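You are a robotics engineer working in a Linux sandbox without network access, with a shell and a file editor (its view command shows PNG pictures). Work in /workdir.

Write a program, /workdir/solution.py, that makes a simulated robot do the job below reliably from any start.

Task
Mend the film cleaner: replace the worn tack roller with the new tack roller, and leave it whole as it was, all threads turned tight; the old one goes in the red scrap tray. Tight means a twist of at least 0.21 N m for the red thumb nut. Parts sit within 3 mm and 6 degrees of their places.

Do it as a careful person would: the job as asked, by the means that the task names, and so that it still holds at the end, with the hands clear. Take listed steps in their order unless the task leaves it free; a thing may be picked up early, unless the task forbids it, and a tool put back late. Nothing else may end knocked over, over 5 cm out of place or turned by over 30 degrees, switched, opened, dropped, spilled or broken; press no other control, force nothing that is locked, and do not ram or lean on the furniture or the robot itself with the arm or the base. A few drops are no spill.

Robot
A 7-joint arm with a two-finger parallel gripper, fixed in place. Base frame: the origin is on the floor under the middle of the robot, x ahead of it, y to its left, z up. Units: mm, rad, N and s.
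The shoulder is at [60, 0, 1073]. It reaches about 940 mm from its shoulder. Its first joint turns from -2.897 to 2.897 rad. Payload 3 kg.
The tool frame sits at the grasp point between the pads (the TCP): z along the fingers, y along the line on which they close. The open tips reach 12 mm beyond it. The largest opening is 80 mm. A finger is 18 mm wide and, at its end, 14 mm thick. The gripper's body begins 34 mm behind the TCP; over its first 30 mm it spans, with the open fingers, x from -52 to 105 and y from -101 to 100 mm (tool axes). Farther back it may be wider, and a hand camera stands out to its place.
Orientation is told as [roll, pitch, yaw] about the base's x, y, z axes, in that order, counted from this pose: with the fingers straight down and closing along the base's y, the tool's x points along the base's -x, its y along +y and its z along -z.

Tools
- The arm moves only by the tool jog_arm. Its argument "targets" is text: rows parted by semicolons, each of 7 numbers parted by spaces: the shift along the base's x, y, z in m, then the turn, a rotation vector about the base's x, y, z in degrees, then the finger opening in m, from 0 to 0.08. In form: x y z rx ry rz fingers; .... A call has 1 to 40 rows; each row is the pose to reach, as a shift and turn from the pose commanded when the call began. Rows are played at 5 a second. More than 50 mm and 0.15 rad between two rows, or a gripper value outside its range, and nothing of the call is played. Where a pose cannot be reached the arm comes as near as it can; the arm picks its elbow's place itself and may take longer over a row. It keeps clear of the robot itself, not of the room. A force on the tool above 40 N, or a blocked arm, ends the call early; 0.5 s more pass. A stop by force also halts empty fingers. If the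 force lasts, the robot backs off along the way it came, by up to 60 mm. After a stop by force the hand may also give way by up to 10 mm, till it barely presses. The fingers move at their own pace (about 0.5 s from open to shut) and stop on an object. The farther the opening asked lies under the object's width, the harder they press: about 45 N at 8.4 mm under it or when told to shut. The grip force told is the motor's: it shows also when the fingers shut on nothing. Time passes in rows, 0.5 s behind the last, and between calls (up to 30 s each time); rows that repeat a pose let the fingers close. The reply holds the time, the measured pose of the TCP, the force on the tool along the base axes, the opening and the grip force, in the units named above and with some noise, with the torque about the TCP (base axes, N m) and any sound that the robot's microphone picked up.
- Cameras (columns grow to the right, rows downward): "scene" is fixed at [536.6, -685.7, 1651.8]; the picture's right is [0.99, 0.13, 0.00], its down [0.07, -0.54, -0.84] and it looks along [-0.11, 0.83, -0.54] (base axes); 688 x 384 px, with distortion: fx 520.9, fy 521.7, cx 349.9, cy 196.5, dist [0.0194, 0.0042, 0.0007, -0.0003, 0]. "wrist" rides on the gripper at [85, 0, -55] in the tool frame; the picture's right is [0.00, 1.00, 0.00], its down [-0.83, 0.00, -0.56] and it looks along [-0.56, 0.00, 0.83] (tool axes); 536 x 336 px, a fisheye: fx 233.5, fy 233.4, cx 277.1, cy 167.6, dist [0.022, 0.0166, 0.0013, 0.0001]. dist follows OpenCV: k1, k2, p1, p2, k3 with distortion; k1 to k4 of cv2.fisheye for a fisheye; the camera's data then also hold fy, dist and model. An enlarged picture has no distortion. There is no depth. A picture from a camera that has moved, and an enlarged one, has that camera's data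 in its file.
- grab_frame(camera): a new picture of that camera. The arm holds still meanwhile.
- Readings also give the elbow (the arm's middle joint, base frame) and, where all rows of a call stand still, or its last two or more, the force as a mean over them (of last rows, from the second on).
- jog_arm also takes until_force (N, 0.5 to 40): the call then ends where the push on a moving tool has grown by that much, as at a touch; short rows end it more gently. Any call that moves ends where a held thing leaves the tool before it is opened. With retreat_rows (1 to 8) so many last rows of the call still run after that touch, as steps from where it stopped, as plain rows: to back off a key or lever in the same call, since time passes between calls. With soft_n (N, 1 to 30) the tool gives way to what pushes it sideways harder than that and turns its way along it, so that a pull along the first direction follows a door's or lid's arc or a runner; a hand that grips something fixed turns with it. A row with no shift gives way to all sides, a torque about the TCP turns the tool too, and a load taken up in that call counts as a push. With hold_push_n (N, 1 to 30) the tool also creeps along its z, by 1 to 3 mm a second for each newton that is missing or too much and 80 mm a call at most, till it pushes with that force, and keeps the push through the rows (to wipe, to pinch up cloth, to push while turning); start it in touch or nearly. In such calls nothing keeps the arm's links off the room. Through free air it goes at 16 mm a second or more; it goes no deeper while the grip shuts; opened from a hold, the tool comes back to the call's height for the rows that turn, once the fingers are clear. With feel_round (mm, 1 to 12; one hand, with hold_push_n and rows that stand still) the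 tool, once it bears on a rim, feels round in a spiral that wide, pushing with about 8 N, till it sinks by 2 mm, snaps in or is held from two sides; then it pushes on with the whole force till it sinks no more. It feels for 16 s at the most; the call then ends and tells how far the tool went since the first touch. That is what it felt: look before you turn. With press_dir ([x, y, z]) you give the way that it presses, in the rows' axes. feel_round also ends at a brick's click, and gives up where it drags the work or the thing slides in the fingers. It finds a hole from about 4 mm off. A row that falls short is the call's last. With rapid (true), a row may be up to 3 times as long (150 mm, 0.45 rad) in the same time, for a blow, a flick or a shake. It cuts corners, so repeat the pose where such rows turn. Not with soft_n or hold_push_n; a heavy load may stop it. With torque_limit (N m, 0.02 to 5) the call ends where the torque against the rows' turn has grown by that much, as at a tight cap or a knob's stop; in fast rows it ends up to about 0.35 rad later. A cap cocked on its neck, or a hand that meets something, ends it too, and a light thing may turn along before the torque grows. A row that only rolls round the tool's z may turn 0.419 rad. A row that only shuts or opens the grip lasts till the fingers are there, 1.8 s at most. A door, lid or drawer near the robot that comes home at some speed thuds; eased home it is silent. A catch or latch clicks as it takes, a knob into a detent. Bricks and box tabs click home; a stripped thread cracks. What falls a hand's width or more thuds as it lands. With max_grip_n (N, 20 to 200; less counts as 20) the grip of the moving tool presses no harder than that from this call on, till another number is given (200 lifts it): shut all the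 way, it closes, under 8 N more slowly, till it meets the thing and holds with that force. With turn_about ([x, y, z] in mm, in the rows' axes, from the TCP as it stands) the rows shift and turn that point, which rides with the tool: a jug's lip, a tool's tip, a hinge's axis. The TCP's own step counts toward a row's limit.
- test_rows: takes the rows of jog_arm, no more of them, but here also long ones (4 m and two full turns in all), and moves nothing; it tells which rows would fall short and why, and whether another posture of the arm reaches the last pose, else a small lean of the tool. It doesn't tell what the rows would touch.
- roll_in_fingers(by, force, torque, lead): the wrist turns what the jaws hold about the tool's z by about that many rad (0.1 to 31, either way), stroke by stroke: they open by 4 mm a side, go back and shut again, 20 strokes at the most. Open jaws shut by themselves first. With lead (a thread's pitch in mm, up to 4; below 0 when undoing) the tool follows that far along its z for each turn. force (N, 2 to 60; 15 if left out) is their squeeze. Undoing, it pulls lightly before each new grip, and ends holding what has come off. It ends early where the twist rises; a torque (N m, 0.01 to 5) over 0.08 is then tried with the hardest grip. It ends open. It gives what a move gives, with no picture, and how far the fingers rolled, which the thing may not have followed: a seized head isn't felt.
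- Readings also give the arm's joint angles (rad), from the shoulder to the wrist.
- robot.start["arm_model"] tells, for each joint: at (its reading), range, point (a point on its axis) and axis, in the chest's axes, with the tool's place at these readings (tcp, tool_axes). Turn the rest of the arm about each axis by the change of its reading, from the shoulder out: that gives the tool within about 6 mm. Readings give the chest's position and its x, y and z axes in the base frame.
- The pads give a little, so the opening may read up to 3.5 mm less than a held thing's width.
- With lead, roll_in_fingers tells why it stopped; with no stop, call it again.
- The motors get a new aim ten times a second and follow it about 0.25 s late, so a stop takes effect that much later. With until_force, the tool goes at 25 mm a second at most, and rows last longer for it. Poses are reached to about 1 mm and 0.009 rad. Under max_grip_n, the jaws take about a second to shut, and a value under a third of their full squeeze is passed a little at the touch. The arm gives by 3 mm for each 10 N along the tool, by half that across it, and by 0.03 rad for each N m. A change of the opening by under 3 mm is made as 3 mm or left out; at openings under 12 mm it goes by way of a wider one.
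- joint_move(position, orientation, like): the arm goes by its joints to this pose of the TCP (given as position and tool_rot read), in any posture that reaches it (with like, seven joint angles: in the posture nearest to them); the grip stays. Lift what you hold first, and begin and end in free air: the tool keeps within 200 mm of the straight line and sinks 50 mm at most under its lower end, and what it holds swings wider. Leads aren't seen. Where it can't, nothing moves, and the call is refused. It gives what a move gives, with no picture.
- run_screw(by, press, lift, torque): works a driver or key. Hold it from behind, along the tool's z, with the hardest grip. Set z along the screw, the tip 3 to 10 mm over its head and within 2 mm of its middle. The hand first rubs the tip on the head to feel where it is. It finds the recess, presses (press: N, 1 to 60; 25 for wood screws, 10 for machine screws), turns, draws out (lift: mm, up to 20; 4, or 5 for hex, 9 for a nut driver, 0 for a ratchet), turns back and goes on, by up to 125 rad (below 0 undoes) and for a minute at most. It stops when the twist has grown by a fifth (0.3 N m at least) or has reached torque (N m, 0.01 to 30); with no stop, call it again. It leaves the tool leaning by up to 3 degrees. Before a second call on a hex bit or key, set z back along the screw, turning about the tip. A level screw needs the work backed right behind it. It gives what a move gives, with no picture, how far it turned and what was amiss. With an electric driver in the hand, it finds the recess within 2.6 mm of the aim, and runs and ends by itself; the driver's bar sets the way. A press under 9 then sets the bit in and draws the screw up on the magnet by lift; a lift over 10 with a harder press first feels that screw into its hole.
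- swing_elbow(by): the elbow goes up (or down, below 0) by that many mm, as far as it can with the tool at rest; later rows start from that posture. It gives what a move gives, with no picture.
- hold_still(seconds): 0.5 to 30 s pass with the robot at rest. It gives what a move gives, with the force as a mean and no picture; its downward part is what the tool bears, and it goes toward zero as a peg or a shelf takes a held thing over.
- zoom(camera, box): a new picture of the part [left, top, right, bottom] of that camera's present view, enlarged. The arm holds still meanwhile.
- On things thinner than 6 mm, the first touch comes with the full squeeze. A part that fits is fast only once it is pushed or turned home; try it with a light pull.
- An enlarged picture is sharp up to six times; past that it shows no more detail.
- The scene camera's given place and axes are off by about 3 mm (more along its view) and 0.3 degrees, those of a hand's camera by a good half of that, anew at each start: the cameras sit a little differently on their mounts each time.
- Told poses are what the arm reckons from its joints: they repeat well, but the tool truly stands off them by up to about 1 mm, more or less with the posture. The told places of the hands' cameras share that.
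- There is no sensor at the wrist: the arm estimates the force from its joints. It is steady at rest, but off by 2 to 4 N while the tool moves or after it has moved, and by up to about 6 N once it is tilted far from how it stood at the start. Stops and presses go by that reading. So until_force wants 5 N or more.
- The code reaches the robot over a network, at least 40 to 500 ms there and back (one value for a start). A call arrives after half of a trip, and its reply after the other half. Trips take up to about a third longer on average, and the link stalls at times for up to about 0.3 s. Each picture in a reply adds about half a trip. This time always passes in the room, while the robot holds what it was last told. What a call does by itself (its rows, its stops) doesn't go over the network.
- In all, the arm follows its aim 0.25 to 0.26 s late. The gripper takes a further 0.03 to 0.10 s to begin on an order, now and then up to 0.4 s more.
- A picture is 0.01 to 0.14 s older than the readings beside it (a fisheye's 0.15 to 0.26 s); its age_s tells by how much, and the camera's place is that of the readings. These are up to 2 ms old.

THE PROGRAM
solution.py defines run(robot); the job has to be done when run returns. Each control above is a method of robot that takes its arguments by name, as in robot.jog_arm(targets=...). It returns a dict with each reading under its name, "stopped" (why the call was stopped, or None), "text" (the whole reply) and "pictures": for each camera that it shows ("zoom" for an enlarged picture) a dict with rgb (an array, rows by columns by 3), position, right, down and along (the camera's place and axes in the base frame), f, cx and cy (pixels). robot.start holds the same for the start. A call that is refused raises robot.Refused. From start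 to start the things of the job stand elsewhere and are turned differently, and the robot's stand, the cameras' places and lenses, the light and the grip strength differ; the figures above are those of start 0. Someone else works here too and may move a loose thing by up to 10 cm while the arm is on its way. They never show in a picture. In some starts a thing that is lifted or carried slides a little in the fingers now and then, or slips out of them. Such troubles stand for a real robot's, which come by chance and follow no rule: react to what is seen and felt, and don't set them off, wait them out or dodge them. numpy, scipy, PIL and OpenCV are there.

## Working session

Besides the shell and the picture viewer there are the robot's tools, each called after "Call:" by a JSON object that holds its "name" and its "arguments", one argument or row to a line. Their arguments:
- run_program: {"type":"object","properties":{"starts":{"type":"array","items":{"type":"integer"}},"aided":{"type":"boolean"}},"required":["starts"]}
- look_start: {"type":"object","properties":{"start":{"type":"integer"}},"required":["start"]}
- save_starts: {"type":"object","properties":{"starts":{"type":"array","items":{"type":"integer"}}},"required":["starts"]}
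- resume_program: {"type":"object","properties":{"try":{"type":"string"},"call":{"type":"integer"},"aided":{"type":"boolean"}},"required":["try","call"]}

Start 0 reads:
t: 0.0
position: [14.3, 374.2, 1091.6]
tool_rot: [0.0, 0.0, 0.0]
force: [0.0, 0.1, 0.1]
wrist_torque: [-0.02, 0.0, -0.01]
finger_gap: 80.0
grip_force: 0.1
joint angles: [1.145, -0.621, 0.485, 2.543, 0.298, 1.18, 1.435]
elbow: [-27.2, -98.0, 1372.1]
chest position: [0.1, 0.1, 1073.1]
chest axes: [[1.0, 0.0, 0.0], [0.0, 1.0, 0.0], [0.0, 0.0, 1.0]]
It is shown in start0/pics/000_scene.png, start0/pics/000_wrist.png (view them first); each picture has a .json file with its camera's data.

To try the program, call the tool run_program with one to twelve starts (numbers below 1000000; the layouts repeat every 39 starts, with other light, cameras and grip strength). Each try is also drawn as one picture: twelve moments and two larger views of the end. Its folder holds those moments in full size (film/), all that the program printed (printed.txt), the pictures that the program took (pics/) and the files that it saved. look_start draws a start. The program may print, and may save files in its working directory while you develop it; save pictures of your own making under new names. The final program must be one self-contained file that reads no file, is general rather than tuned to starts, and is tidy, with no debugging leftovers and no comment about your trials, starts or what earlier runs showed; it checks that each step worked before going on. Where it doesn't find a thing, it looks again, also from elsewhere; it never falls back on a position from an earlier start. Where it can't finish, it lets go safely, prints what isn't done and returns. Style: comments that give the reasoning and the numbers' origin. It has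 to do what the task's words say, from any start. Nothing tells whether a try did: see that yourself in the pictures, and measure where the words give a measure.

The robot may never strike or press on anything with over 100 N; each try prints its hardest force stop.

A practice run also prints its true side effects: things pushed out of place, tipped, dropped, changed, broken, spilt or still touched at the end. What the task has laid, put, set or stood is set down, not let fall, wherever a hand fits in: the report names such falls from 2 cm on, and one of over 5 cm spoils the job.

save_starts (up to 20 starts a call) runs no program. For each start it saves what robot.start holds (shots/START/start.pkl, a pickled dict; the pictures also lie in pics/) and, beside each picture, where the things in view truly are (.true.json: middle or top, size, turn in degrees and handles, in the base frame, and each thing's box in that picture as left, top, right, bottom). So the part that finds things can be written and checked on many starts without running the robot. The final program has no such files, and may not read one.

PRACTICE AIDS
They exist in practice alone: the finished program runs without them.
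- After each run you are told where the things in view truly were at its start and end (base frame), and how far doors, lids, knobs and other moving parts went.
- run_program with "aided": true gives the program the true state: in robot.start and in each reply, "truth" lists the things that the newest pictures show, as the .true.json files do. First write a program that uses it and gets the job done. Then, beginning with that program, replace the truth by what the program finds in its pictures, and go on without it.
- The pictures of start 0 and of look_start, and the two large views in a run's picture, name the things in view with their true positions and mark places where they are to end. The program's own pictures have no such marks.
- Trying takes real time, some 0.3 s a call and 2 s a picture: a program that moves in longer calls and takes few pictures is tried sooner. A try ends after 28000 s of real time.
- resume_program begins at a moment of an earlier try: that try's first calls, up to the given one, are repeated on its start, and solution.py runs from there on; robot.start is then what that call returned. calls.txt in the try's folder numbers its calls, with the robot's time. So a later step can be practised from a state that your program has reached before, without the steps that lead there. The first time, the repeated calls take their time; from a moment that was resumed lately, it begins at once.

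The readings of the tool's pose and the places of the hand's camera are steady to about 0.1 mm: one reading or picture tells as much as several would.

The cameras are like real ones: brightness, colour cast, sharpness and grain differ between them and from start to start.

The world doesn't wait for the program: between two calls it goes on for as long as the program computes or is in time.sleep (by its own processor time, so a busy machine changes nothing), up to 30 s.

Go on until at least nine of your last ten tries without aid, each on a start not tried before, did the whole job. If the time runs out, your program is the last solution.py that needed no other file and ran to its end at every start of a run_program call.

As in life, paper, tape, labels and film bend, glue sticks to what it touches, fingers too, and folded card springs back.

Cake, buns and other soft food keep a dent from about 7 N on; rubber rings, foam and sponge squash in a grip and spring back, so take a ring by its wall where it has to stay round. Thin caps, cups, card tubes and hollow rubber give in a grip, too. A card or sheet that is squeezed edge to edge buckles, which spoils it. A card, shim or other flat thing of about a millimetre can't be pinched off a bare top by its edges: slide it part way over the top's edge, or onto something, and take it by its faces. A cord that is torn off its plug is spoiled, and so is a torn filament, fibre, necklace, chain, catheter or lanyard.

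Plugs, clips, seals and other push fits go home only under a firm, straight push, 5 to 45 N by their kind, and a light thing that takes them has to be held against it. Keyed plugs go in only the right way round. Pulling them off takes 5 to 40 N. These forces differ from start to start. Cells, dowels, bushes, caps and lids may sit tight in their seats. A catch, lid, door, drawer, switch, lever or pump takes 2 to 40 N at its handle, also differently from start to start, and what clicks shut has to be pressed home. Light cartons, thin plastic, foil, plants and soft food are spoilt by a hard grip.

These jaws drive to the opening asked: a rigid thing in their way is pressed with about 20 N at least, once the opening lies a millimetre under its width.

```bash
cd /workdir && ls -laR . | head -50 && cat start0/pics/*.json && nproc && python3 -c "import cv2, scipy, numpy; print(cv2.__version__, scipy.__version__, numpy.__version__)"
```

```text
.:
total 16
drwxr-xr-x  4 agent agent 4096 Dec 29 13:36 .
drwxr-xr-x 22 root  root  4096 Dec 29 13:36 ..
drwxr-xr-x  2 agent agent 4096 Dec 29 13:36 pics
drwxr-xr-x  3 agent agent 4096 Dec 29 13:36 start0

./pics:
total 8
drwxr-xr-x 2 agent agent 4096 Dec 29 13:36 .
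drwxr-xr-x 4 agent agent 4096 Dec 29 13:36 ..

./start0:
total 12
drwxr-xr-x 3 agent agent 4096 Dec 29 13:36 .
drwxr-xr-x 4 agent agent 4096 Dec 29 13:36 ..
drwxr-xr-x 2 agent agent 4096 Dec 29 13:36 pics

./start0/pics:
total 624
drwxr-xr-x 2 agent agent   4096 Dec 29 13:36 .
drwxr-xr-x 3 agent agent   4096 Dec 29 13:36 ..
-rw-r--r-- 1 agent agent    274 Jan  1  1970 000_scene.json
-rw-r--r-- 1 agent agent 394734 Jan  1  1970 000_scene.png
-rw-r--r-- 1 agent agent    266 Jan  1  1970 000_wrist.json
-rw-r--r-- 1 agent agent 221933 Jan  1  1970 000_wrist.png
{"position": [536.6, -685.7, 1651.8], "right": [0.9921, 0.1251, 0.0], "down": [0.0676, -0.5362, -0.8414], "along": [-0.1053, 0.8348, -0.5404], "f": 520.9, "cx": 349.9, "cy": 196.5, "fy": 521.7, "dist": [0.0194, 0.0042, 0.0007, -0.0003, 0], "model": "radial", "age_s": 0.028}{"position": [-71.6, 375.2, 1146.4], "right": [0.0015, 1.0, 0.0001], "down": [0.8267, -0.0013, 0.5625], "along": [0.5625, -0.0008, -0.8267], "f": 233.5, "cx": 277.1, "cy": 167.6, "fy": 233.4, "dist": [0.022, 0.0166, 0.0013, 0.0001], "model": "fisheye", "age_s": 0.2}2
4.12.0 1.16.1 2.3.5
```

View /workdir/start0/pics/000_scene.png

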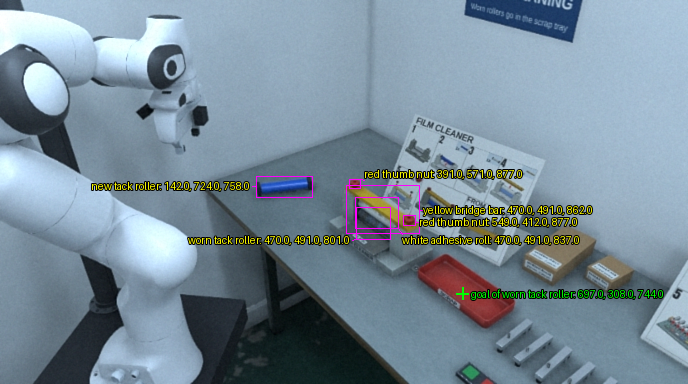

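View /workdir/start0/pics/000_wrist.png

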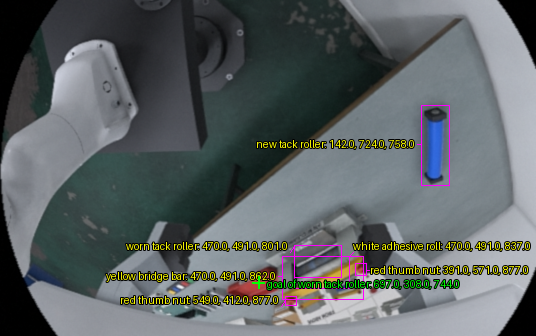

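Call:
{"name": "save_starts", "arguments": {
  "starts": [0,1,2,3,4,5,6,7,8,9,10,11,12,13,14,15,16,17,18,19]
}}

```text
shots/0: start.pkl, pics/000_scene.true.json, pics/000_wrist.true.json
shots/1: start.pkl, pics/000_scene.true.json, pics/000_wrist.true.json
shots/2: start.pkl, pics/000_scene.true.json, pics/000_wrist.true.json
shots/3: start.pkl, pics/000_scene.true.json, pics/000_wrist.true.json
shots/4: start.pkl, pics/000_scene.true.json, pics/000_wrist.true.json
shots/5: start.pkl, pics/000_scene.true.json, pics/000_wrist.true.json
shots/6: start.pkl, pics/000_scene.true.json, pics/000_wrist.true.json
shots/7: start.pkl, pics/000_scene.true.json, pics/000_wrist.true.json
shots/8: start.pkl, pics/000_scene.true.json, pics/000_wrist.true.json
shots/9: start.pkl, pics/000_scene.true.json, pics/000_wrist.true.json
shots/10: start.pkl, pics/000_scene.true.json, pics/000_wrist.true.json
shots/11: start.pkl, pics/000_scene.true.json, pics/000_wrist.true.json
shots/12: start.pkl, pics/000_scene.true.json, pics/000_wrist.true.json
shots/13: start.pkl, pics/000_scene.true.json, pics/000_wrist.true.json
shots/14: start.pkl, pics/000_scene.true.json, pics/000_wrist.true.json
shots/15: start.pkl, pics/000_scene.true.json, pics/000_wrist.true.json
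shots/16: start.pkl, pics/000_scene.true.json, pics/000_wrist.true.json
shots/17: start.pkl, pics/000_scene.true.json, pics/000_wrist.true.json
shots/18: start.pkl, pics/000_scene.true.json, pics/000_wrist.true.json
shots/19: start.pkl, pics/000_scene.true.json, pics/000_wrist.true.json
```

Call:
{"name": "look_start", "arguments": {
  "start": 1
}}

```text
t: 0.0
position: [441.4, 203.1, 1072.7]
tool_rot: [-0.002, 0.002, 0.004]
force: [0.0, 0.0, 0.0]
wrist_torque: [0.0, 0.01, 0.01]
finger_gap: 80.1
grip_force: 0.0
joint angles: [0.485, -0.347, 0.003, 2.435, 0.0, 1.056, 0.485]
elbow: [33.0, -14.0, 1397.8]
chest position: [0.1, 0.1, 1073.1]
chest axes: [[1.0, 0.0, 0.0], [0.0, 1.0, 0.0], [0.0, 0.0, 1.0]]
pictures: runs/002_start1/pics/000_scene.png, runs/002_start1/pics/000_wrist.png
```

Call:
{"name": "save_starts", "arguments": {
  "starts": [20,21,22,23,24,25,26,27,28,29,30,31,32,33,34,35,36,37,38]
}}

```text
shots/20: start.pkl, pics/000_scene.true.json, pics/000_wrist.true.json
shots/21: start.pkl, pics/000_scene.true.json, pics/000_wrist.true.json
shots/22: start.pkl, pics/000_scene.true.json, pics/000_wrist.true.json
shots/23: start.pkl, pics/000_scene.true.json, pics/000_wrist.true.json
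shots/24: start.pkl, pics/000_scene.true.json, pics/000_wrist.true.json
shots/25: start.pkl, pics/000_scene.true.json, pics/000_wrist.true.json
shots/26: start.pkl, pics/000_scene.true.json, pics/000_wrist.true.json
shots/27: start.pkl, pics/000_scene.true.json, pics/000_wrist.true.json
shots/28: start.pkl, pics/000_scene.true.json, pics/000_wrist.true.json
shots/29: start.pkl, pics/000_scene.true.json, pics/000_wrist.true.json
shots/30: start.pkl, pics/000_scene.true.json, pics/000_wrist.true.json
shots/31: start.pkl, pics/000_scene.true.json, pics/000_wrist.true.json
shots/32: start.pkl, pics/000_scene.true.json, pics/000_wrist.true.json
shots/33: start.pkl, pics/000_scene.true.json, pics/000_wrist.true.json
shots/34: start.pkl, pics/000_scene.true.json, pics/000_wrist.true.json
shots/35: start.pkl, pics/000_scene.true.json, pics/000_wrist.true.json
shots/36: start.pkl, pics/000_scene.true.json, pics/000_wrist.true.json
shots/37: start.pkl, pics/000_scene.true.json, pics/000_wrist.true.json
shots/38: start.pkl, pics/000_scene.true.json, pics/000_wrist.true.json
```

```bash
cd /workdir && ls -R shots/0 && cat shots/0/pics/000_scene.true.json && echo && python3 -c "
import pickle
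d=pickle.load(open('shots/0/start.pkl','rb'))
for k,v in d.items():
    if k=='pictures':
        for c,p in v.items():
            print(c,{a:(b if a!='rgb' else b.shape) for a,b in p.items()})
    else: print(k,repr(v))
"
```

```text
shots/0:
pics
start.pkl

shots/0/pics:
000_scene.json
000_scene.png
000_scene.true.json
000_wrist.json
000_wrist.png
000_wrist.true.json
{"time_s": 0.0, "things": [{"name": "new tack roller", "centre": [142.0, 724.0, 758.0], "size": [182.0, 36.0, 36.0], "yaw": -160.0, "tilt": 0, "foot_top_z": [740.0, 776.0], "box": [256, 176, 312, 197]}, {"name": "white adhesive roll", "centre": [470.0, 491.0, 837.0], "size": [182.0, 36.0, 36.0], "yaw": -45.0, "tilt": 0, "foot_top_z": [819.0, 855.0], "box": [355, 197, 398, 228]}, {"name": "yellow bridge bar", "centre": [470.0, 491.0, 862.0], "size": [260.0, 40.0, 12.0], "yaw": -45.0, "tilt": 0, "foot_top_z": [856.0, 868.0], "box": [346, 185, 419, 233]}, {"name": "red thumb nut", "centre": [391.0, 571.0, 877.0], "size": [30.0, 30.0, 17.0], "yaw": -45.0, "tilt": 0, "foot_top_z": [868.0, 885.0], "box": [349, 179, 360, 188]}, {"name": "red thumb nut", "centre": [549.0, 412.0, 877.0], "size": [30.0, 30.0, 17.0], "yaw": -45.0, "tilt": 0, "foot_top_z": [868.0, 885.0], "box": [403, 215, 415, 225]}, {"name": "worn tack roller", "centre": [470.0, 491.0, 801.0], "size": [182.0, 36.0, 36.0], "yaw": -45.0, "tilt": 0, "foot_top_z": [783.0, 819.0], "box": [356, 207, 390, 239]}, {"name": "red scrap tray", "top": [697.0, 308.0, 744.0], "size": [220.0, 100.0], "yaw": -45.0}]}
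stopped None
text 't: 0.0\nposition: [14.3, 374.2, 1091.6]\ntool_rot: [0.0, 0.0, 0.0]\nforce: [0.0, 0.1, 0.1]\nwrist_torque: [-0.02, 0.0, -0.01]\nfinger_gap: 80.0\ngrip_force: 0.1\njoint angles: [1.145, -0.621, 0.485, 2.543, 0.298, 1.18, 1.435]\nelbow: [-27.2, -98.0, 1372.1]\nchest position: [0.1, 0.1, 1073.1]\nchest axes: [[1.0, 0.0, 0.0], [0.0, 1.0, 0.0], [0.0, 0.0, 1.0]]'
t 0.0
position [14.3, 374.2, 1091.6]
tool_rot [0.0, 0.0, 0.0]
force [0.0, 0.1, 0.1]
wrist_torque [-0.02, 0.0, -0.01]
finger_gap 80.0
grip_force 0.1
joint angles [1.145, -0.621, 0.485, 2.543, 0.298, 1.18, 1.435]
elbow [-27.2, -98.0, 1372.1]
chest position [0.1, 0.1, 1073.1]
chest axes [[1.0, 0.0, 0.0], [0.0, 1.0, 0.0], [0.0, 0.0, 1.0]]
scene {'position': array([ 536.6, -685.7, 1651.8]), 'right': array([0.9921, 0.1251, 0.    ]), 'down': array([ 0.0676, -0.5362, -0.8414]), 'along': array([-0.1053,  0.8348, -0.5404]), 'f': 520.9, 'cx': 349.9, 'cy': 196.5, 'fy': 521.7, 'dist': array([ 0.0194,  0.0042,  0.0007, -0.0003,  0.    ]), 'model': 'radial', 'age_s': 0.028, 'rgb': (384, 688, 3)}
wrist {'position': array([ -71.6,  375.2, 1146.4]), 'right': array([1.5e-03, 1.0e+00, 1.0e-04]), 'down': array([ 0.8267, -0.0013,  0.5625]), 'along': array([ 5.625e-01, -8.000e-04, -8.267e-01]), 'f': 233.5, 'cx': 277.1, 'cy': 167.6, 'fy': 233.4, 'dist': array([0.022 , 0.0166, 0.0013, 0.0001]), 'model': 'fisheye', 'age_s': 0.2, 'rgb': (336, 536, 3)}
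arm_model {'at': [1.14494, -0.62169, 0.4859, 2.54364, 0.29828, 1.17932, 1.43379], 'range': [[-2.86234, 2.86234], [-1.72788, 1.72788], [-2.86234, 2.86234], [0.10472, 3.03687], [-2.86234, 2.86234], [-0.57596, 3.12414], [-3.64774, 2.07694]], 'point': [[60.0, 0.0, 0.0], [60.0, 0.0, 0.0], [-16.0, -167.6, 256.9], [-26.6, -97.7, 299.4], [2.1, 287.0, 225.6], [2.1, 287.0, 225.6], [14.1, 374.1, 118.5]], 'axis': [[0.0, 0.0, 1.0], [-0.9107, 0.4131, 0.0], [-0.2406, -0.5304, 0.8129], [-0.9621, 0.0196, -0.272], [0.1266, 0.9155, -0.3819], [-0.9906, 0.1368, -0.0004], [0.0003, -0.0004, -1.0]], 'slides': [False, False, False, False, False, False, False], 'tcp': [14.2, 374.1, 18.5], 'tool_axes': [[-1.0, 0.0003, -0.0003], [0.0003, 1.0, -0.0004], [0.0003, -0.0004, -1.0]]}
```

View /workdir/runs/002_start1/pics/000_scene.png

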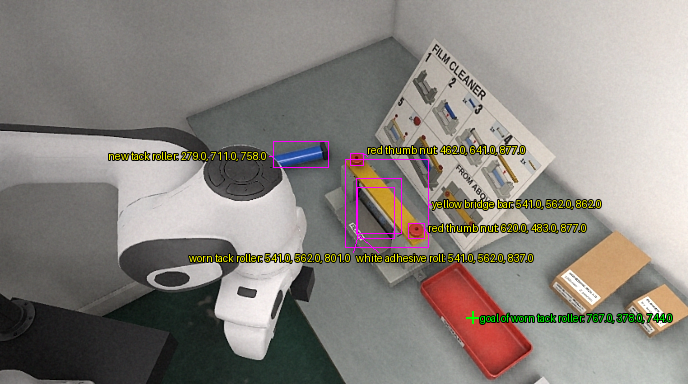

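```bash
cd /workdir && cat > tab.py <<'E'
import pickle, json, numpy as np
from PIL import Image
ims=[]
for s in range(39):
    d=pickle.load(open(f'shots/{s}/start.pkl','rb'))
    T={}
    for c in ('scene','wrist'):
        for t in json.load(open(f'shots/{s}/pics/000_{c}.true.json'))['things']:
            T.setdefault(t['name']+str(t.get('centre',t.get('top'))),(t,c))
    o=[]
    for k,(t,c) in T.items():
        if t['name'] in('white adhesive roll','red thumb nut'): continue
        o.append(f"{t['name'][:4]}{'*' if c=='wrist' else ''} {[int(x) for x in t.get('centre',t.get('top'))]} {t['yaw']:.0f} {[int(x) for x in t['size']]}")
    p=d['pictures']['scene']
    print(s,d['position'],d['chest position'],'cam',p['position'],p['f'],p['rgb'].shape, d['pictures']['wrist']['f'],'\n    ',' | '.join(o))
    ims.append(p['rgb'])
for k in range(0,39,9):
    W=Image.new('RGB',(688*3,384*3))
    for i,im in enumerate(ims[k:k+9]):
        W.paste(Image.fromarray(im),(688*(i%3),384*(i//3)))
    W.save(f'pics/sheet{k//9}.png')
E
python3 tab.py
```

```text
0 [14.3, 374.2, 1091.6] [0.1, 0.1, 1073.1] cam [ 536.6 -685.7 1651.8] 520.9 (384, 688, 3) 233.5 
     new  [142, 724, 758] -160 [182, 36, 36] | yell [470, 491, 862] -45 [260, 40, 12] | worn [470, 491, 801] -45 [182, 36, 36] | red  [697, 308, 744] -45 [220, 100]
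1 [441.4, 203.1, 1072.7] [0.1, 0.1, 1073.1] cam [ 598.5  -51.6 1698.7] 475.7 (384, 688, 3) 233.5 
     new  [279, 711, 758] -150 [182, 36, 36] | yell [541, 562, 862] -45 [260, 40, 12] | worn [541, 562, 801] -45 [182, 36, 36] | red  [767, 378, 744] -45 [220, 100]
2 [113.8, 448.7, 1137.0] [0.2, 0.0, 1072.8] cam [ 709.4 -232.6 1432.7] 439.2 (384, 688, 3) 233.5 
     new  [318, 797, 758] -128 [182, 36, 36] | yell [506, 598, 862] -45 [260, 40, 12] | worn [506, 598, 801] -45 [182, 36, 36] | red  [732, 414, 744] -45 [220, 100]
3 [82.1, 394.2, 1112.0] [0.1, 0.0, 1072.9] cam [ 506.6 -267.7 1547.2] 492.2 (384, 688, 3) 233.5 
     new  [297, 751, 758] -50 [182, 36, 36] | yell [470, 491, 862] -45 [260, 40, 12] | worn [470, 491, 801] -45 [182, 36, 36] | red  [697, 308, 744] -45 [220, 100]
4 [436.2, 85.3, 1096.2] [0.0, -0.1, 1073.1] cam [ -59.8  503.6 1578.8] 413.7 (384, 688, 3) 233.5 
     new  [364, 534, 758] -89 [182, 36, 36] | yell [576, 456, 862] -45 [260, 40, 12] | worn [576, 456, 801] -45 [182, 36, 36] | red  [803, 272, 744] -45 [220, 100]
5 [388.5, 361.6, 1098.1] [-0.0, 0.1, 1073.3] cam [ 249.  -491.7 1650.8] 520.9 (384, 688, 3) 233.5 
     new  [889, 234, 758] 13 [182, 36, 36] | yell [730, 15, 862] -90 [260, 40, 12] | worn [730, 15, 801] -90 [182, 36, 36] | red  [760, -275, 744] -90 [220, 100]
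6 [435.4, 82.4, 1102.1] [-0.0, 0.1, 1072.9] cam [ 492.  -119.8 1681.6] 520.9 (384, 688, 3) 233.5 
     new  [263, 770, 758] -75 [182, 36, 36] | yell [506, 527, 862] -45 [260, 40, 12] | worn [506, 527, 801] -45 [182, 36, 36] | red  [732, 343, 744] -45 [220, 100]
7 [317.8, 364.6, 1099.5] [0.0, 0.1, 1073.0] cam [ 670.  -422.6 1840.1] 520.9 (384, 688, 3) 233.5 
     new  [340, 808, 758] -167 [182, 36, 36] | yell [541, 491, 862] -45 [260, 40, 12] | worn [541, 491, 801] -45 [182, 36, 36] | red  [767, 308, 744] -45 [220, 100]
8 [391.7, -76.5, 1062.9] [-0.0, 0.1, 1073.0] cam [ 620.7 -459.2 1534.5] 520.9 (384, 688, 3) 233.5 
     new  [293, 495, 758] -77 [182, 36, 36] | yell [576, 385, 862] -45 [260, 40, 12] | worn [576, 385, 801] -45 [182, 36, 36] | red  [803, 202, 744] -45 [220, 100]
9 [297.6, 289.4, 1147.8] [0.1, 0.1, 1073.0] cam [ -26.3  413.8 1696.4] 520.9 (384, 688, 3) 233.5 
     new  [369, 769, 758] -156 [182, 36, 36] | yell [506, 456, 862] -45 [260, 40, 12] | worn [506, 456, 801] -45 [182, 36, 36] | red  [732, 272, 744] -45 [220, 100]
10 [343.1, 385.4, 1102.2] [-0.1, 0.0, 1072.9] cam [ 524.3 -115.6 1623.6] 491.7 (384, 688, 3) 233.5 
     new  [322, 656, 758] -116 [182, 36, 36] | yell [506, 527, 862] -45 [260, 40, 12] | worn [506, 527, 801] -45 [182, 36, 36] | red  [732, 343, 744] -45 [220, 100]
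11 [376.9, 28.4, 1159.5] [0.0, -0.0, 1072.9] cam [ 644.5 -539.2 1768.6] 520.9 (384, 688, 3) 233.5 
     new  [287, 669, 758] 163 [182, 36, 36] | yell [541, 562, 862] -45 [260, 40, 12] | worn [541, 562, 801] -45 [182, 36, 36] | red  [767, 378, 744] -45 [220, 100]
12 [378.4, 303.3, 1089.1] [-0.1, 0.1, 1073.0] cam [ 778.8 -109.3 1519.7] 393.5 (384, 688, 3) 233.5 
     new  [268, 789, 758] 10 [182, 36, 36] | yell [435, 527, 862] -45 [260, 40, 12] | worn [435, 527, 801] -45 [182, 36, 36] | red  [661, 343, 744] -45 [220, 100] | red  [661, 343, 755] -45 [230, 110, 30]
13 [-10.8, 484.9, 1064.4] [0.1, -0.2, 1073.1] cam [ 492.9 -281.9 1592.8] 512.4 (384, 688, 3) 233.5 
     new  [177, 604, 758] -40 [182, 36, 36] | yell [470, 491, 862] -45 [260, 40, 12] | worn [470, 491, 801] -45 [182, 36, 36] | red  [697, 308, 744] -45 [220, 100]
14 [290.3, 347.0, 1150.0] [-0.0, 0.0, 1073.0] cam [ 547.3 -174.6 1613.2] 495.2 (384, 688, 3) 233.5 
     new  [270, 793, 758] -106 [182, 36, 36] | yell [470, 491, 862] -45 [260, 40, 12] | worn [470, 491, 801] -45 [182, 36, 36] | red  [697, 308, 744] -45 [220, 100]
15 [376.5, 185.5, 1160.9] [0.0, -0.0, 1072.7] cam [-152.8  375.4 1578.9] 497.6 (384, 688, 3) 233.5 
     new  [316, 687, 758] 91 [182, 36, 36] | yell [506, 527, 862] -45 [260, 40, 12] | worn [506, 527, 801] -45 [182, 36, 36] | red  [732, 343, 744] -45 [220, 100]
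16 [-10.8, 485.0, 1071.6] [-0.0, 0.0, 1073.1] cam [ 350.7 -358.6 1405.3] 520.9 (384, 688, 3) 233.5 
     new  [29, 661, 758] 3 [182, 36, 36] | yell [329, 562, 862] -45 [260, 40, 12] | worn [329, 562, 801] -45 [182, 36, 36] | red  [555, 378, 744] -45 [220, 100]
17 [391.7, 96.0, 1084.9] [-0.1, -0.2, 1073.0] cam [-186.8  376.9 1521.5] 520.9 (384, 688, 3) 233.5 
     new  [456, 666, 758] -29 [182, 36, 36] | yell [541, 421, 862] -45 [260, 40, 12] | worn [541, 421, 801] -45 [182, 36, 36] | red  [767, 237, 744] -45 [220, 100]
18 [372.9, 328.5, 1071.3] [0.0, 0.1, 1073.0] cam [-318.9  349.9 1432.2] 512.6 (384, 688, 3) 233.5 
     new  [265, 709, 758] -103 [182, 36, 36] | yell [470, 491, 862] -45 [260, 40, 12] | worn [470, 491, 801] -45 [182, 36, 36] | red  [697, 308, 744] -45 [220, 100]
19 [317.1, 367.0, 1134.8] [-0.1, -0.1, 1073.0] cam [ 605.6 -227.3 1434. ] 444.4 (384, 688, 3) 233.5 
     new  [255, 757, 758] -139 [182, 36, 36] | yell [470, 562, 862] -45 [260, 40, 12] | worn [470, 562, 801] -45 [182, 36, 36] | red  [697, 378, 744] -45 [220, 100]
20 [98.5, 533.2, 1116.6] [-0.1, -0.1, 1073.1] cam [ 510.4 -170.5 1687.3] 520.9 (384, 688, 3) 233.5 
     new  [376, 612, 758] 91 [182, 36, 36] | yell [576, 456, 862] -45 [260, 40, 12] | worn [576, 456, 801] -45 [182, 36, 36] | red  [803, 272, 744] -45 [220, 100]
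21 [470.7, 238.1, 1120.9] [0.2, 0.1, 1073.1] cam [ 575.1 -346.4 1427.3] 520.9 (384, 688, 3) 233.5 
     new  [355, 685, 758] -67 [182, 36, 36] | yell [541, 491, 862] -45 [260, 40, 12] | worn [541, 491, 801] -45 [182, 36, 36] | red  [767, 308, 744] -45 [220, 100]
22 [362.8, 206.4, 1152.2] [-0.1, -0.1, 1073.0] cam [ 141.3 -399.4 1424.6] 436.9 (384, 688, 3) 233.5 
     new  [672, 444, 758] 42 [182, 36, 36] | yell [580, 115, 862] -90 [260, 40, 12] | worn [580, 115, 801] -90 [182, 36, 36] | red  [587, -83, 748] -179 [220, 100]
23 [320.5, -273.2, 1152.6] [-0.0, -0.0, 1073.0] cam [  74.6 -699.6 1929.2] 520.9 (384, 688, 3) 233.5 
     new  [766, 81, 758] -96 [182, 36, 36] | yell [630, -85, 862] -90 [260, 40, 12] | worn [630, -85, 801] -90 [182, 36, 36] | red  [660, -375, 744] -90 [220, 100]
24 [101.9, 432.6, 1141.6] [-0.1, -0.2, 1073.0] cam [ 495.4 -163.9 1621.9] 520.9 (384, 688, 3) 233.5 
     new  [251, 768, 758] 54 [182, 36, 36] | yell [506, 598, 862] -45 [260, 40, 12] | worn [506, 598, 801] -45 [182, 36, 36] | red  [732, 414, 744] -45 [220, 100]
25 [49.3, 451.5, 1105.2] [0.3, 0.2, 1072.8] cam [ 751.8 -630.7 1572.3] 520.9 (384, 688, 3) 233.5 
     new  [216, 621, 758] -139 [182, 36, 36] | yell [470, 491, 862] -45 [260, 40, 12] | worn [470, 491, 801] -45 [182, 36, 36] | red  [697, 308, 744] -45 [220, 100]
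26 [428.1, -7.2, 1162.6] [-0.0, 0.2, 1072.8] cam [ -39.2  379.2 1602. ] 509.7 (384, 688, 3) 233.5 
     new  [484, 622, 758] 16 [182, 36, 36] | yell [541, 279, 862] -45 [260, 40, 12] | worn [541, 279, 801] -45 [182, 36, 36] | red  [767, 95, 744] -45 [220, 100]
27 [355.1, 285.7, 1081.3] [-0.2, 0.1, 1072.9] cam [ 805.7 -109.9 1374.4] 409.1 (384, 688, 3) 233.5 
     new  [362, 753, 758] 103 [182, 36, 36] | yell [541, 562, 862] -45 [260, 40, 12] | worn [541, 562, 801] -45 [182, 36, 36] | red  [684, 412, 747] -135 [220, 100]
28 [420.8, 291.2, 1061.8] [0.1, -0.0, 1073.1] cam [-287.4  323.  1469.1] 431.8 (384, 688, 3) 233.5 
     new  [201, 544, 758] -154 [182, 36, 36] | yell [470, 421, 862] -45 [260, 40, 12] | worn [470, 421, 801] -45 [182, 36, 36] | red  [697, 237, 744] -45 [220, 100] | red  [697, 237, 755] -45 [230, 110, 30]
29 [397.0, 104.0, 1111.7] [0.1, 0.1, 1073.1] cam [ 529.4 -372.5 1979.4] 520.9 (384, 688, 3) 233.5 
     new  [389, 716, 758] 53 [182, 36, 36] | yell [576, 456, 862] -45 [260, 40, 12] | worn [576, 456, 801] -45 [182, 36, 36] | red  [803, 272, 744] -45 [220, 100]
30 [390.4, 288.1, 1067.2] [0.0, 0.2, 1073.1] cam [-278.6  344.6 1481. ] 476.2 (384, 688, 3) 233.5 
     new  [254, 645, 758] 72 [182, 36, 36] | yell [506, 456, 862] -45 [260, 40, 12] | worn [506, 456, 801] -45 [182, 36, 36] | red  [732, 272, 744] -45 [220, 100]
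31 [451.5, 6.6, 1160.1] [0.1, 0.1, 1073.0] cam [ 598.4 -223.6 1673.8] 520.9 (384, 688, 3) 233.5 
     new  [478, 575, 758] -145 [182, 36, 36] | yell [647, 456, 862] -45 [260, 40, 12] | worn [647, 456, 801] -45 [182, 36, 36] | red  [873, 272, 744] -45 [220, 100]
32 [193.1, 319.8, 1094.1] [-0.2, -0.0, 1073.2] cam [ 476.1 -287.4 1502.2] 511.3 (384, 688, 3) 233.5 
     new  [194, 687, 758] 56 [182, 36, 36] | yell [435, 527, 862] -45 [260, 40, 12] | worn [435, 527, 801] -45 [182, 36, 36] | red  [661, 343, 744] -45 [220, 100]
33 [451.8, 158.3, 1150.1] [-0.1, -0.1, 1073.2] cam [ 515.  -375.1 1511.6] 520.9 (384, 688, 3) 233.5 
     new  [355, 609, 758] 139 [182, 36, 36] | yell [541, 421, 862] -45 [260, 40, 12] | worn [541, 421, 801] -45 [182, 36, 36] | red  [767, 237, 744] -45 [220, 100]
34 [371.6, 281.6, 1069.3] [-0.0, 0.1, 1073.1] cam [ 853.6 -547.9 1573.3] 520.9 (384, 688, 3) 233.5 
     new  [260, 704, 758] -173 [182, 36, 36] | yell [506, 527, 862] -45 [260, 40, 12] | worn [506, 527, 801] -45 [182, 36, 36] | red  [732, 343, 744] -45 [220, 100]
35 [104.0, 379.6, 1087.9] [-0.1, -0.0, 1073.3] cam [ 595.5 -186.  1669.4] 492.1 (384, 688, 3) 233.5 
     new  [337, 689, 758] 22 [182, 36, 36] | yell [541, 491, 862] -45 [260, 40, 12] | worn [541, 491, 801] -45 [182, 36, 36] | red  [767, 308, 744] -45 [220, 100]
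36 [-5.5, 485.0, 1067.3] [-0.2, 0.0, 1073.1] cam [ 780.2 -172.2 1496.3] 394.2 (384, 688, 3) 233.5 
     new  [362, 820, 758] -110 [182, 36, 36] | yell [435, 527, 862] -45 [260, 40, 12] | worn [435, 527, 801] -45 [182, 36, 36] | red  [661, 343, 744] -45 [220, 100]
37 [419.5, -6.5, 1073.6] [-0.1, 0.1, 1073.1] cam [ 248.9 -624.5 1444. ] 470.1 (384, 688, 3) 233.5 
     new  [723, 249, 758] -139 [182, 36, 36] | yell [730, -85, 862] -90 [260, 40, 12] | worn [730, -85, 801] -90 [182, 36, 36] | red  [740, -287, 748] 178 [220, 100]
38 [102.7, 369.9, 1091.5] [0.0, 0.1, 1073.0] cam [ 448.5  -67.6 1680.7] 520.9 (384, 688, 3) 233.5 
     new  [263, 662, 758] -122 [182, 36, 36] | yell [506, 598, 862] -45 [260, 40, 12] | worn [506, 598, 801] -45 [182, 36, 36] | red  [732, 414, 744] -45 [220, 100]
```

View /workdir/pics/sheet0.png

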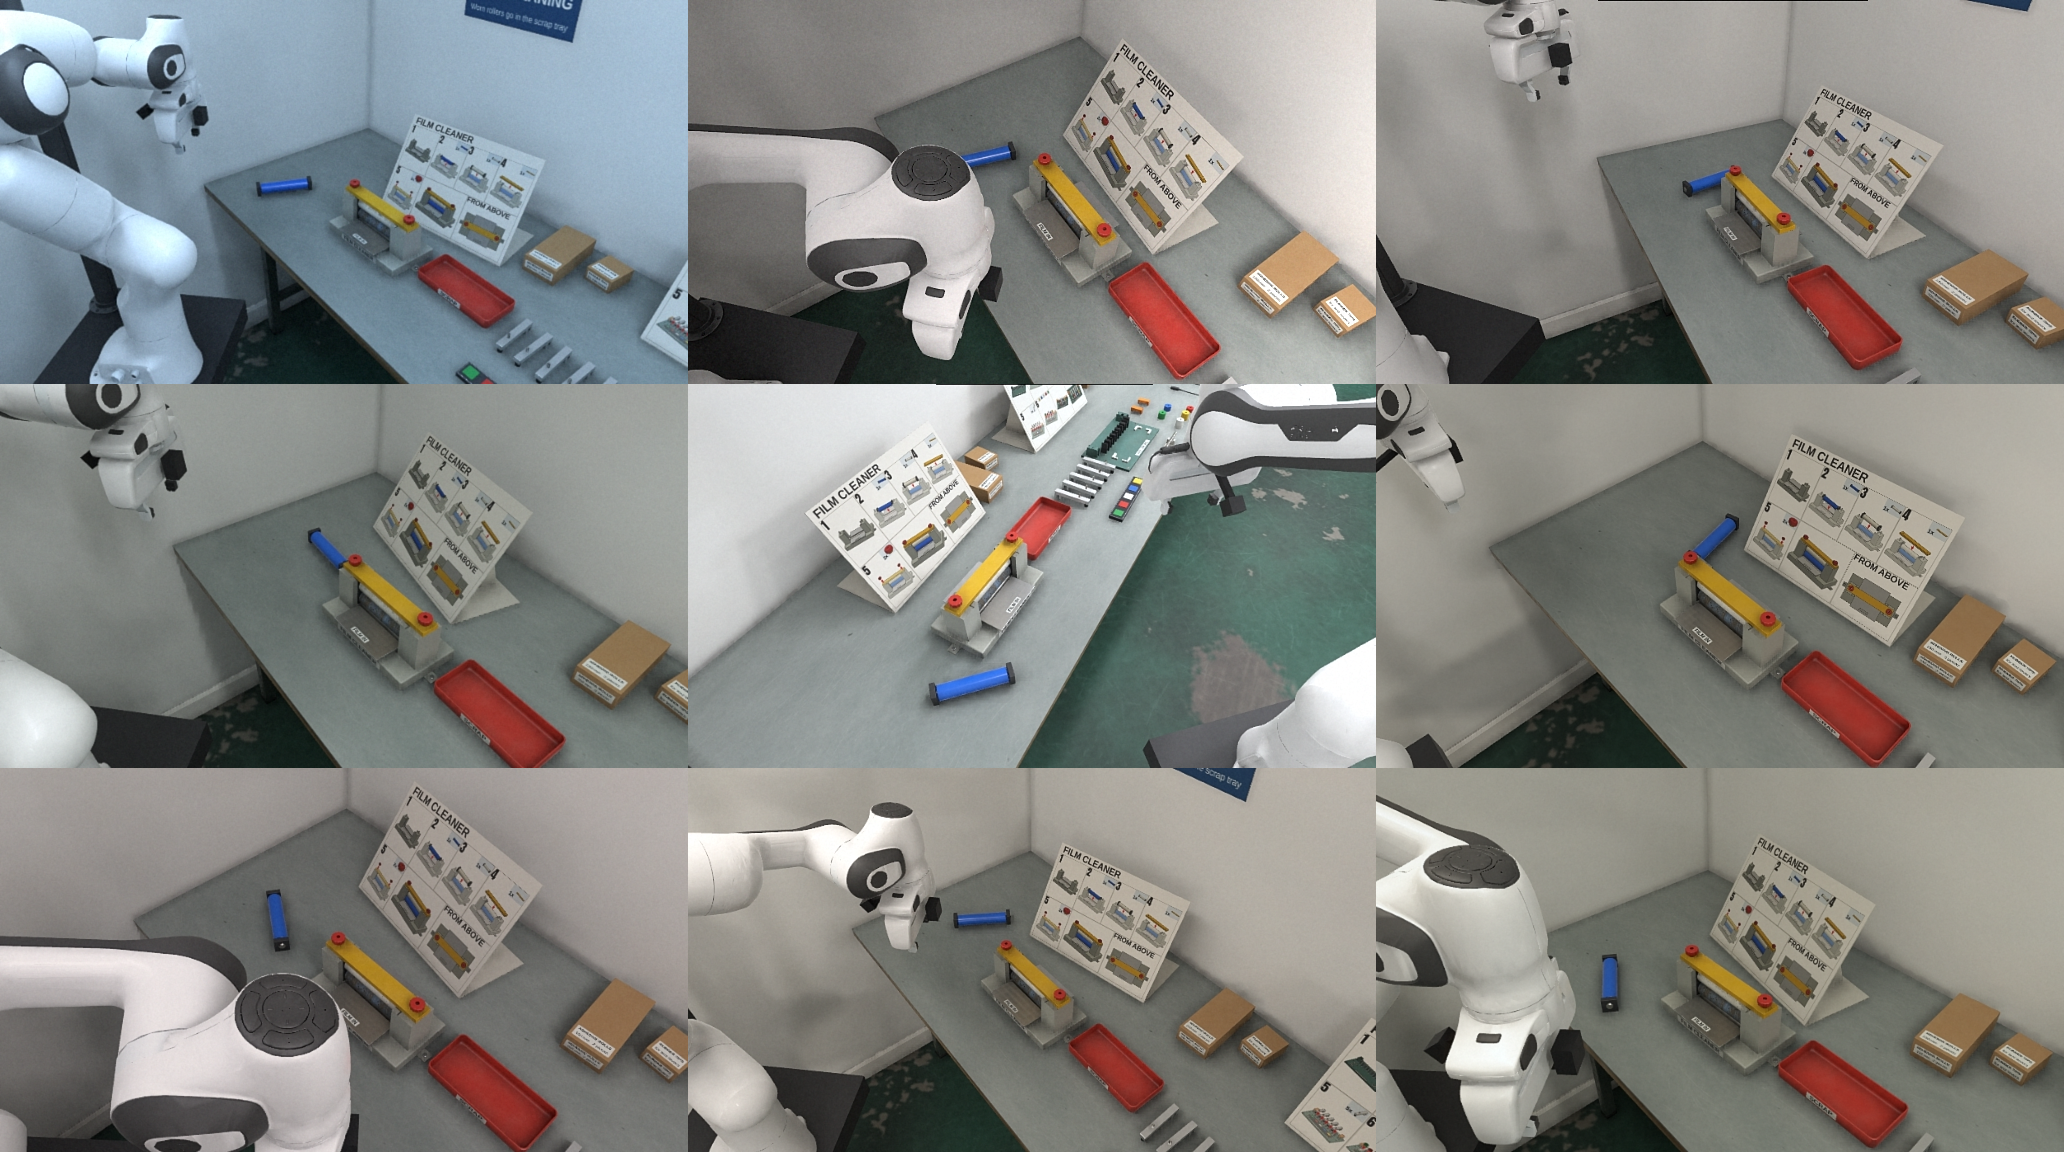

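View /workdir/pics/sheet2.png

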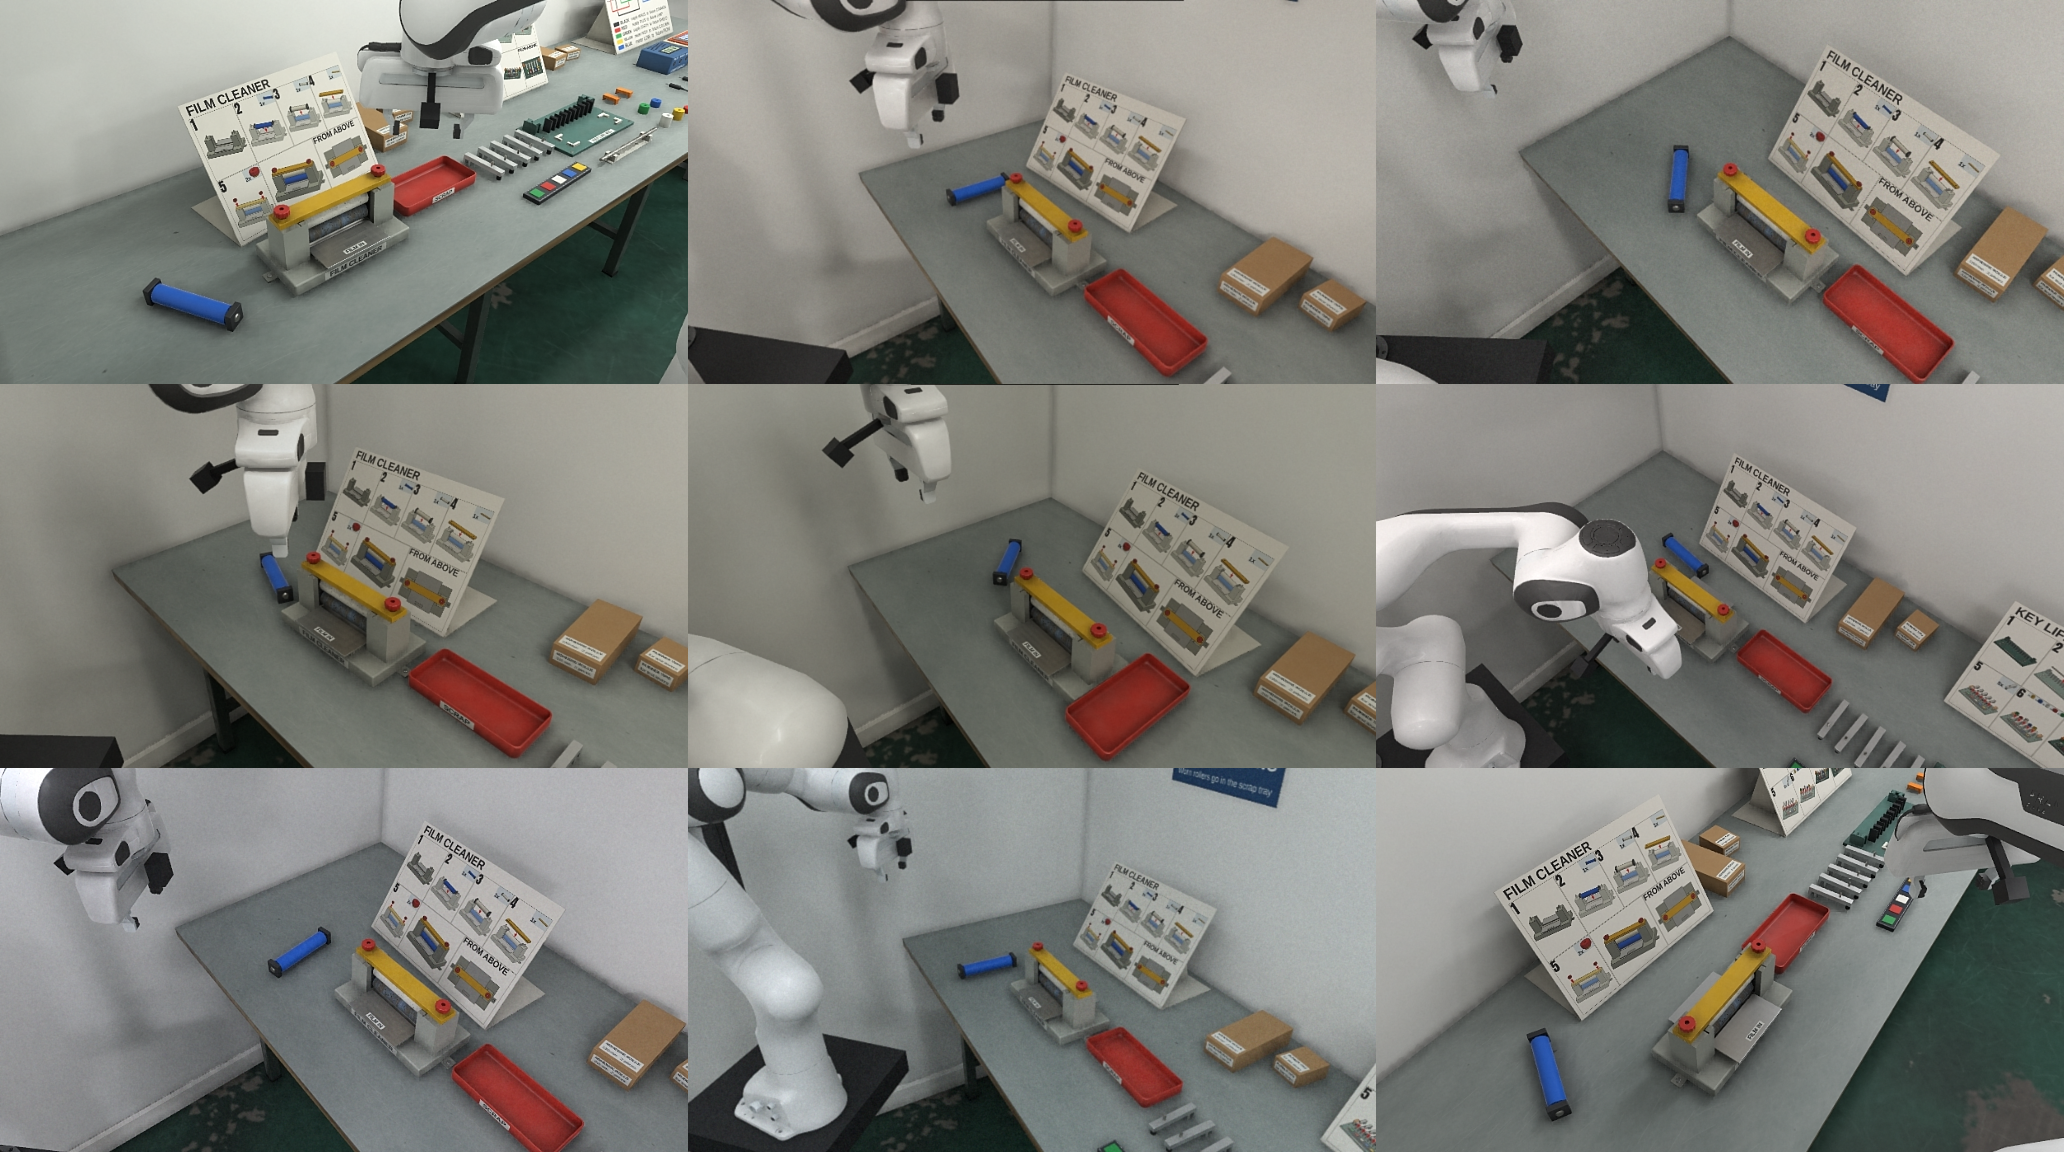

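```bash
cd /workdir && cat > solution.py <<'E'
import numpy as np, pickle
from scipy.spatial.transform import Rotation as Rot
from PIL import Image
R0=np.diag([-1.,1,-1])
def run(robot):
    st={'p':np.array(robot.start['position']),'R':Rot.from_euler('xyz',robot.start['tool_rot']).as_matrix()}
    print(robot.start.get('truth'))
    def go(p,rpy,g=0.08):
        R=Rot.from_euler('xyz',np.radians(rpy)).as_matrix()
        d=np.array(p)-st['p']; rv=Rot.from_matrix(R@st['R'].T).as_rotvec()
        n=int(max(1,np.ceil(np.linalg.norm(d)/40),np.ceil(np.linalg.norm(rv)/0.12)))
        rows=['%f %f %f %f %f %f %f'%(*(d*k/n/1000),*np.degrees(rv*k/n),g) for k in range(1,n+1)]
        r=robot.jog_arm(targets=';'.join(rows)); st['p']=np.array(p,float); st['R']=R
        print(r['text'], list(r['pictures']), list(r))
        return r
    def sv(r,name):
        for c,p in r['pictures'].items():
            Image.fromarray(p['rgb']).save(f'{name}_{c}.png')
            print(name,c,p['rgb'].shape,{k:v for k,v in p.items() if k!='rgb'})
    sv(robot.zoom(camera='scene',box=[370,30,570,260]),'card')
    C=np.array([541,562,0.]); u=np.array([.7071,-.7071,0]); v=np.array([.7071,.7071,0]); z=np.array([0,0,1.])
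    go(C-v*60+z*1000,[0,0,45]); sv(robot.grab_frame(camera='wrist'),'a')
    sv(robot.zoom(camera='scene',box=[320,140,450,290]),'mach')
    sv(robot.zoom(camera='wrist',box=[170,60,380,260]),'az')
    go(C-v*60+z*1000,[0,-35,45]); sv(robot.grab_frame(camera='wrist'),'b')
    sv(robot.zoom(camera='wrist',box=[120,60,430,260]),'bz')
    go(C-v*130+z*880,[0,0,45]); sv(robot.grab_frame(camera='wrist'),'c')
    sv(robot.zoom(camera='wrist',box=[120,60,430,260]),'cz')
    go(C-v*130+z*960,[0,0,45])
    go(C+z*960,[0,0,-45]); sv(robot.grab_frame(camera='wrist'),'d')
E
```

```text
(no output)
```

Call:
{"name": "run_program", "arguments": {
  "starts": [1],
  "aided": true
}}

```text
start 1: the program ran to its end; ended at 18 s after 14 calls; force stops 0; side effects: none; picture: runs/004_start1/film.png
truly, at the start (base frame, mm): new tack roller middle [279.0, 711.0, 758.0], turned -150.0 degrees; white adhesive roll middle [541.0, 562.0, 837.0], turned -45.0 degrees; yellow bridge bar middle [541.0, 562.0, 862.0], turned -45.0 degrees; red thumb nut middle [462.0, 641.0, 877.0], turned -45.0 degrees; red thumb nut middle [620.0, 483.0, 877.0], turned -45.0 degrees; worn tack roller middle [541.0, 562.0, 801.0], turned -45.0 degrees; red scrap tray top [767.0, 378.0, 744.0], turned -45.0 degrees
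truly, at the end (base frame, mm): new tack roller middle [279.0, 711.0, 758.0], turned -150.0 degrees; white adhesive roll middle [541.0, 562.0, 837.0], turned -45.0 degrees; yellow bridge bar middle [541.0, 562.0, 862.0], turned -45.0 degrees; red thumb nut middle [462.0, 641.0, 877.0], turned -45.0 degrees; red thumb nut middle [620.0, 483.0, 877.0], turned -45.0 degrees; worn tack roller middle [541.0, 562.0, 801.0], turned -45.0 degrees; red scrap tray top [767.0, 378.0, 744.0], turned -45.0 degrees; leaflet middle [678.0, 752.0, 873.0], turned -50.0 degrees; red scrap tray middle [767.0, 378.0, 755.0], turned -45.0 degrees
0.0, -0.0001], [0.0, 1.0, 0.0], [0.0001, 0.0, 1.0]] [] ['stopped', 'text', 't', 'position', 'tool_rot', 'force', 'wrist_torque', 'finger_gap', 'grip_force', 'joint angles', 'elbow', "joints allow a turn about the tool's z of", 'chest position', 'chest axes', 'truth', 'pictures']
c wrist (336, 536, 3) {'position': array([388.2, 410.5, 935.6]), 'right': array([-0.7072,  0.707 ,  0.0047]), 'down': array([0.5873, 0.5837, 0.5606]), 'along': array([ 0.3937,  0.3992, -0.828 ]), 'f': 233.5, 'cx': 277.1, 'cy': 167.6, 'fy': 233.4, 'dist': array([0.022 , 0.0166, 0.0013, 0.0001]), 'model': 'fisheye', 'age_s': 0.233}
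cz zoom (536, 536, 3) {'position': array([388.1, 410.5, 935.5]), 'right': array([-0.7073,  0.7069,  0.0044]), 'down': array([0.587 , 0.5839, 0.5608]), 'along': array([ 0.3939,  0.3994, -0.8279]), 'f': 322.1, 'cx': 272.7, 'cy': 282.8, 'age_s': 0.245}
t: 13.2
position: [448.7, 469.8, 960.3]
tool_rot: [0.004, 0.002, 0.785]
force: [0.7, 1.7, 1.7]
wrist_torque: [-0.09, 0.3, 0.11]
finger_gap: 80.1
grip_force: 0.1
joint angles: [0.641, 0.316, 0.253, 1.957, -0.096, 0.881, 0.157]
elbow: [187.1, 121.0, 1349.0]
joints allow a turn about the tool's z of: [1.92, -4.363]
chest position: [0.2, 0.1, 1073.1]
chest axes: [[1.0, 0.0, -0.0001], [0.0, 1.0, 0.0], [0.0001, 0.0, 1.0]] [] ['stopped', 'text', 't', 'position', 'tool_rot', 'force', 'wrist_torque', 'finger_gap', 'grip_force', 'joint angles', 'elbow', "joints allow a turn about the tool's z of", 'chest position', 'chest axes', 'truth', 'pictures']
t: 16.8
position: [540.5, 562.6, 960.3]
tool_rot: [-0.002, 0.005, -0.786]
force: [0.2, 0.0, 1.2]
wrist_torque: [0.1, 0.08, 0.08]
finger_gap: 80.1
grip_force: 0.1
joint angles: [0.866, 0.716, -0.003, 1.297, 0.009, 1.129, 1.644]
elbow: [234.8, 204.9, 1256.9]
joints allow a turn about the tool's z of: [0.524, -5.585]
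chest position: [0.1, 0.1, 1073.1]
chest axes: [[1.0, 0.0, 0.0], [0.0, 1.0, 0.0], [0.0, 0.0, 1.0]] [] ['stopped', 'text', 't', 'position', 'tool_rot', 'force', 'wrist_torque', 'finger_gap', 'grip_force', 'joint angles', 'elbow', "joints allow a turn about the tool's z of", 'chest position', 'chest axes', 'truth', 'pictures']
d wrist (336, 536, 3) {'position': array([ 479.6,  623. , 1016.1]), 'right': array([ 7.051e-01,  7.091e-01, -6.000e-04]), 'down': array([ 0.5892, -0.5854,  0.5569]), 'along': array([ 0.3945, -0.3931, -0.8306]), 'f': 233.5, 'cx': 277.1, 'cy': 167.6, 'fy': 233.4, 'dist': array([0.022 , 0.0166, 0.0013, 0.0001]), 'model': 'fisheye', 'age_s': 0.242}
```

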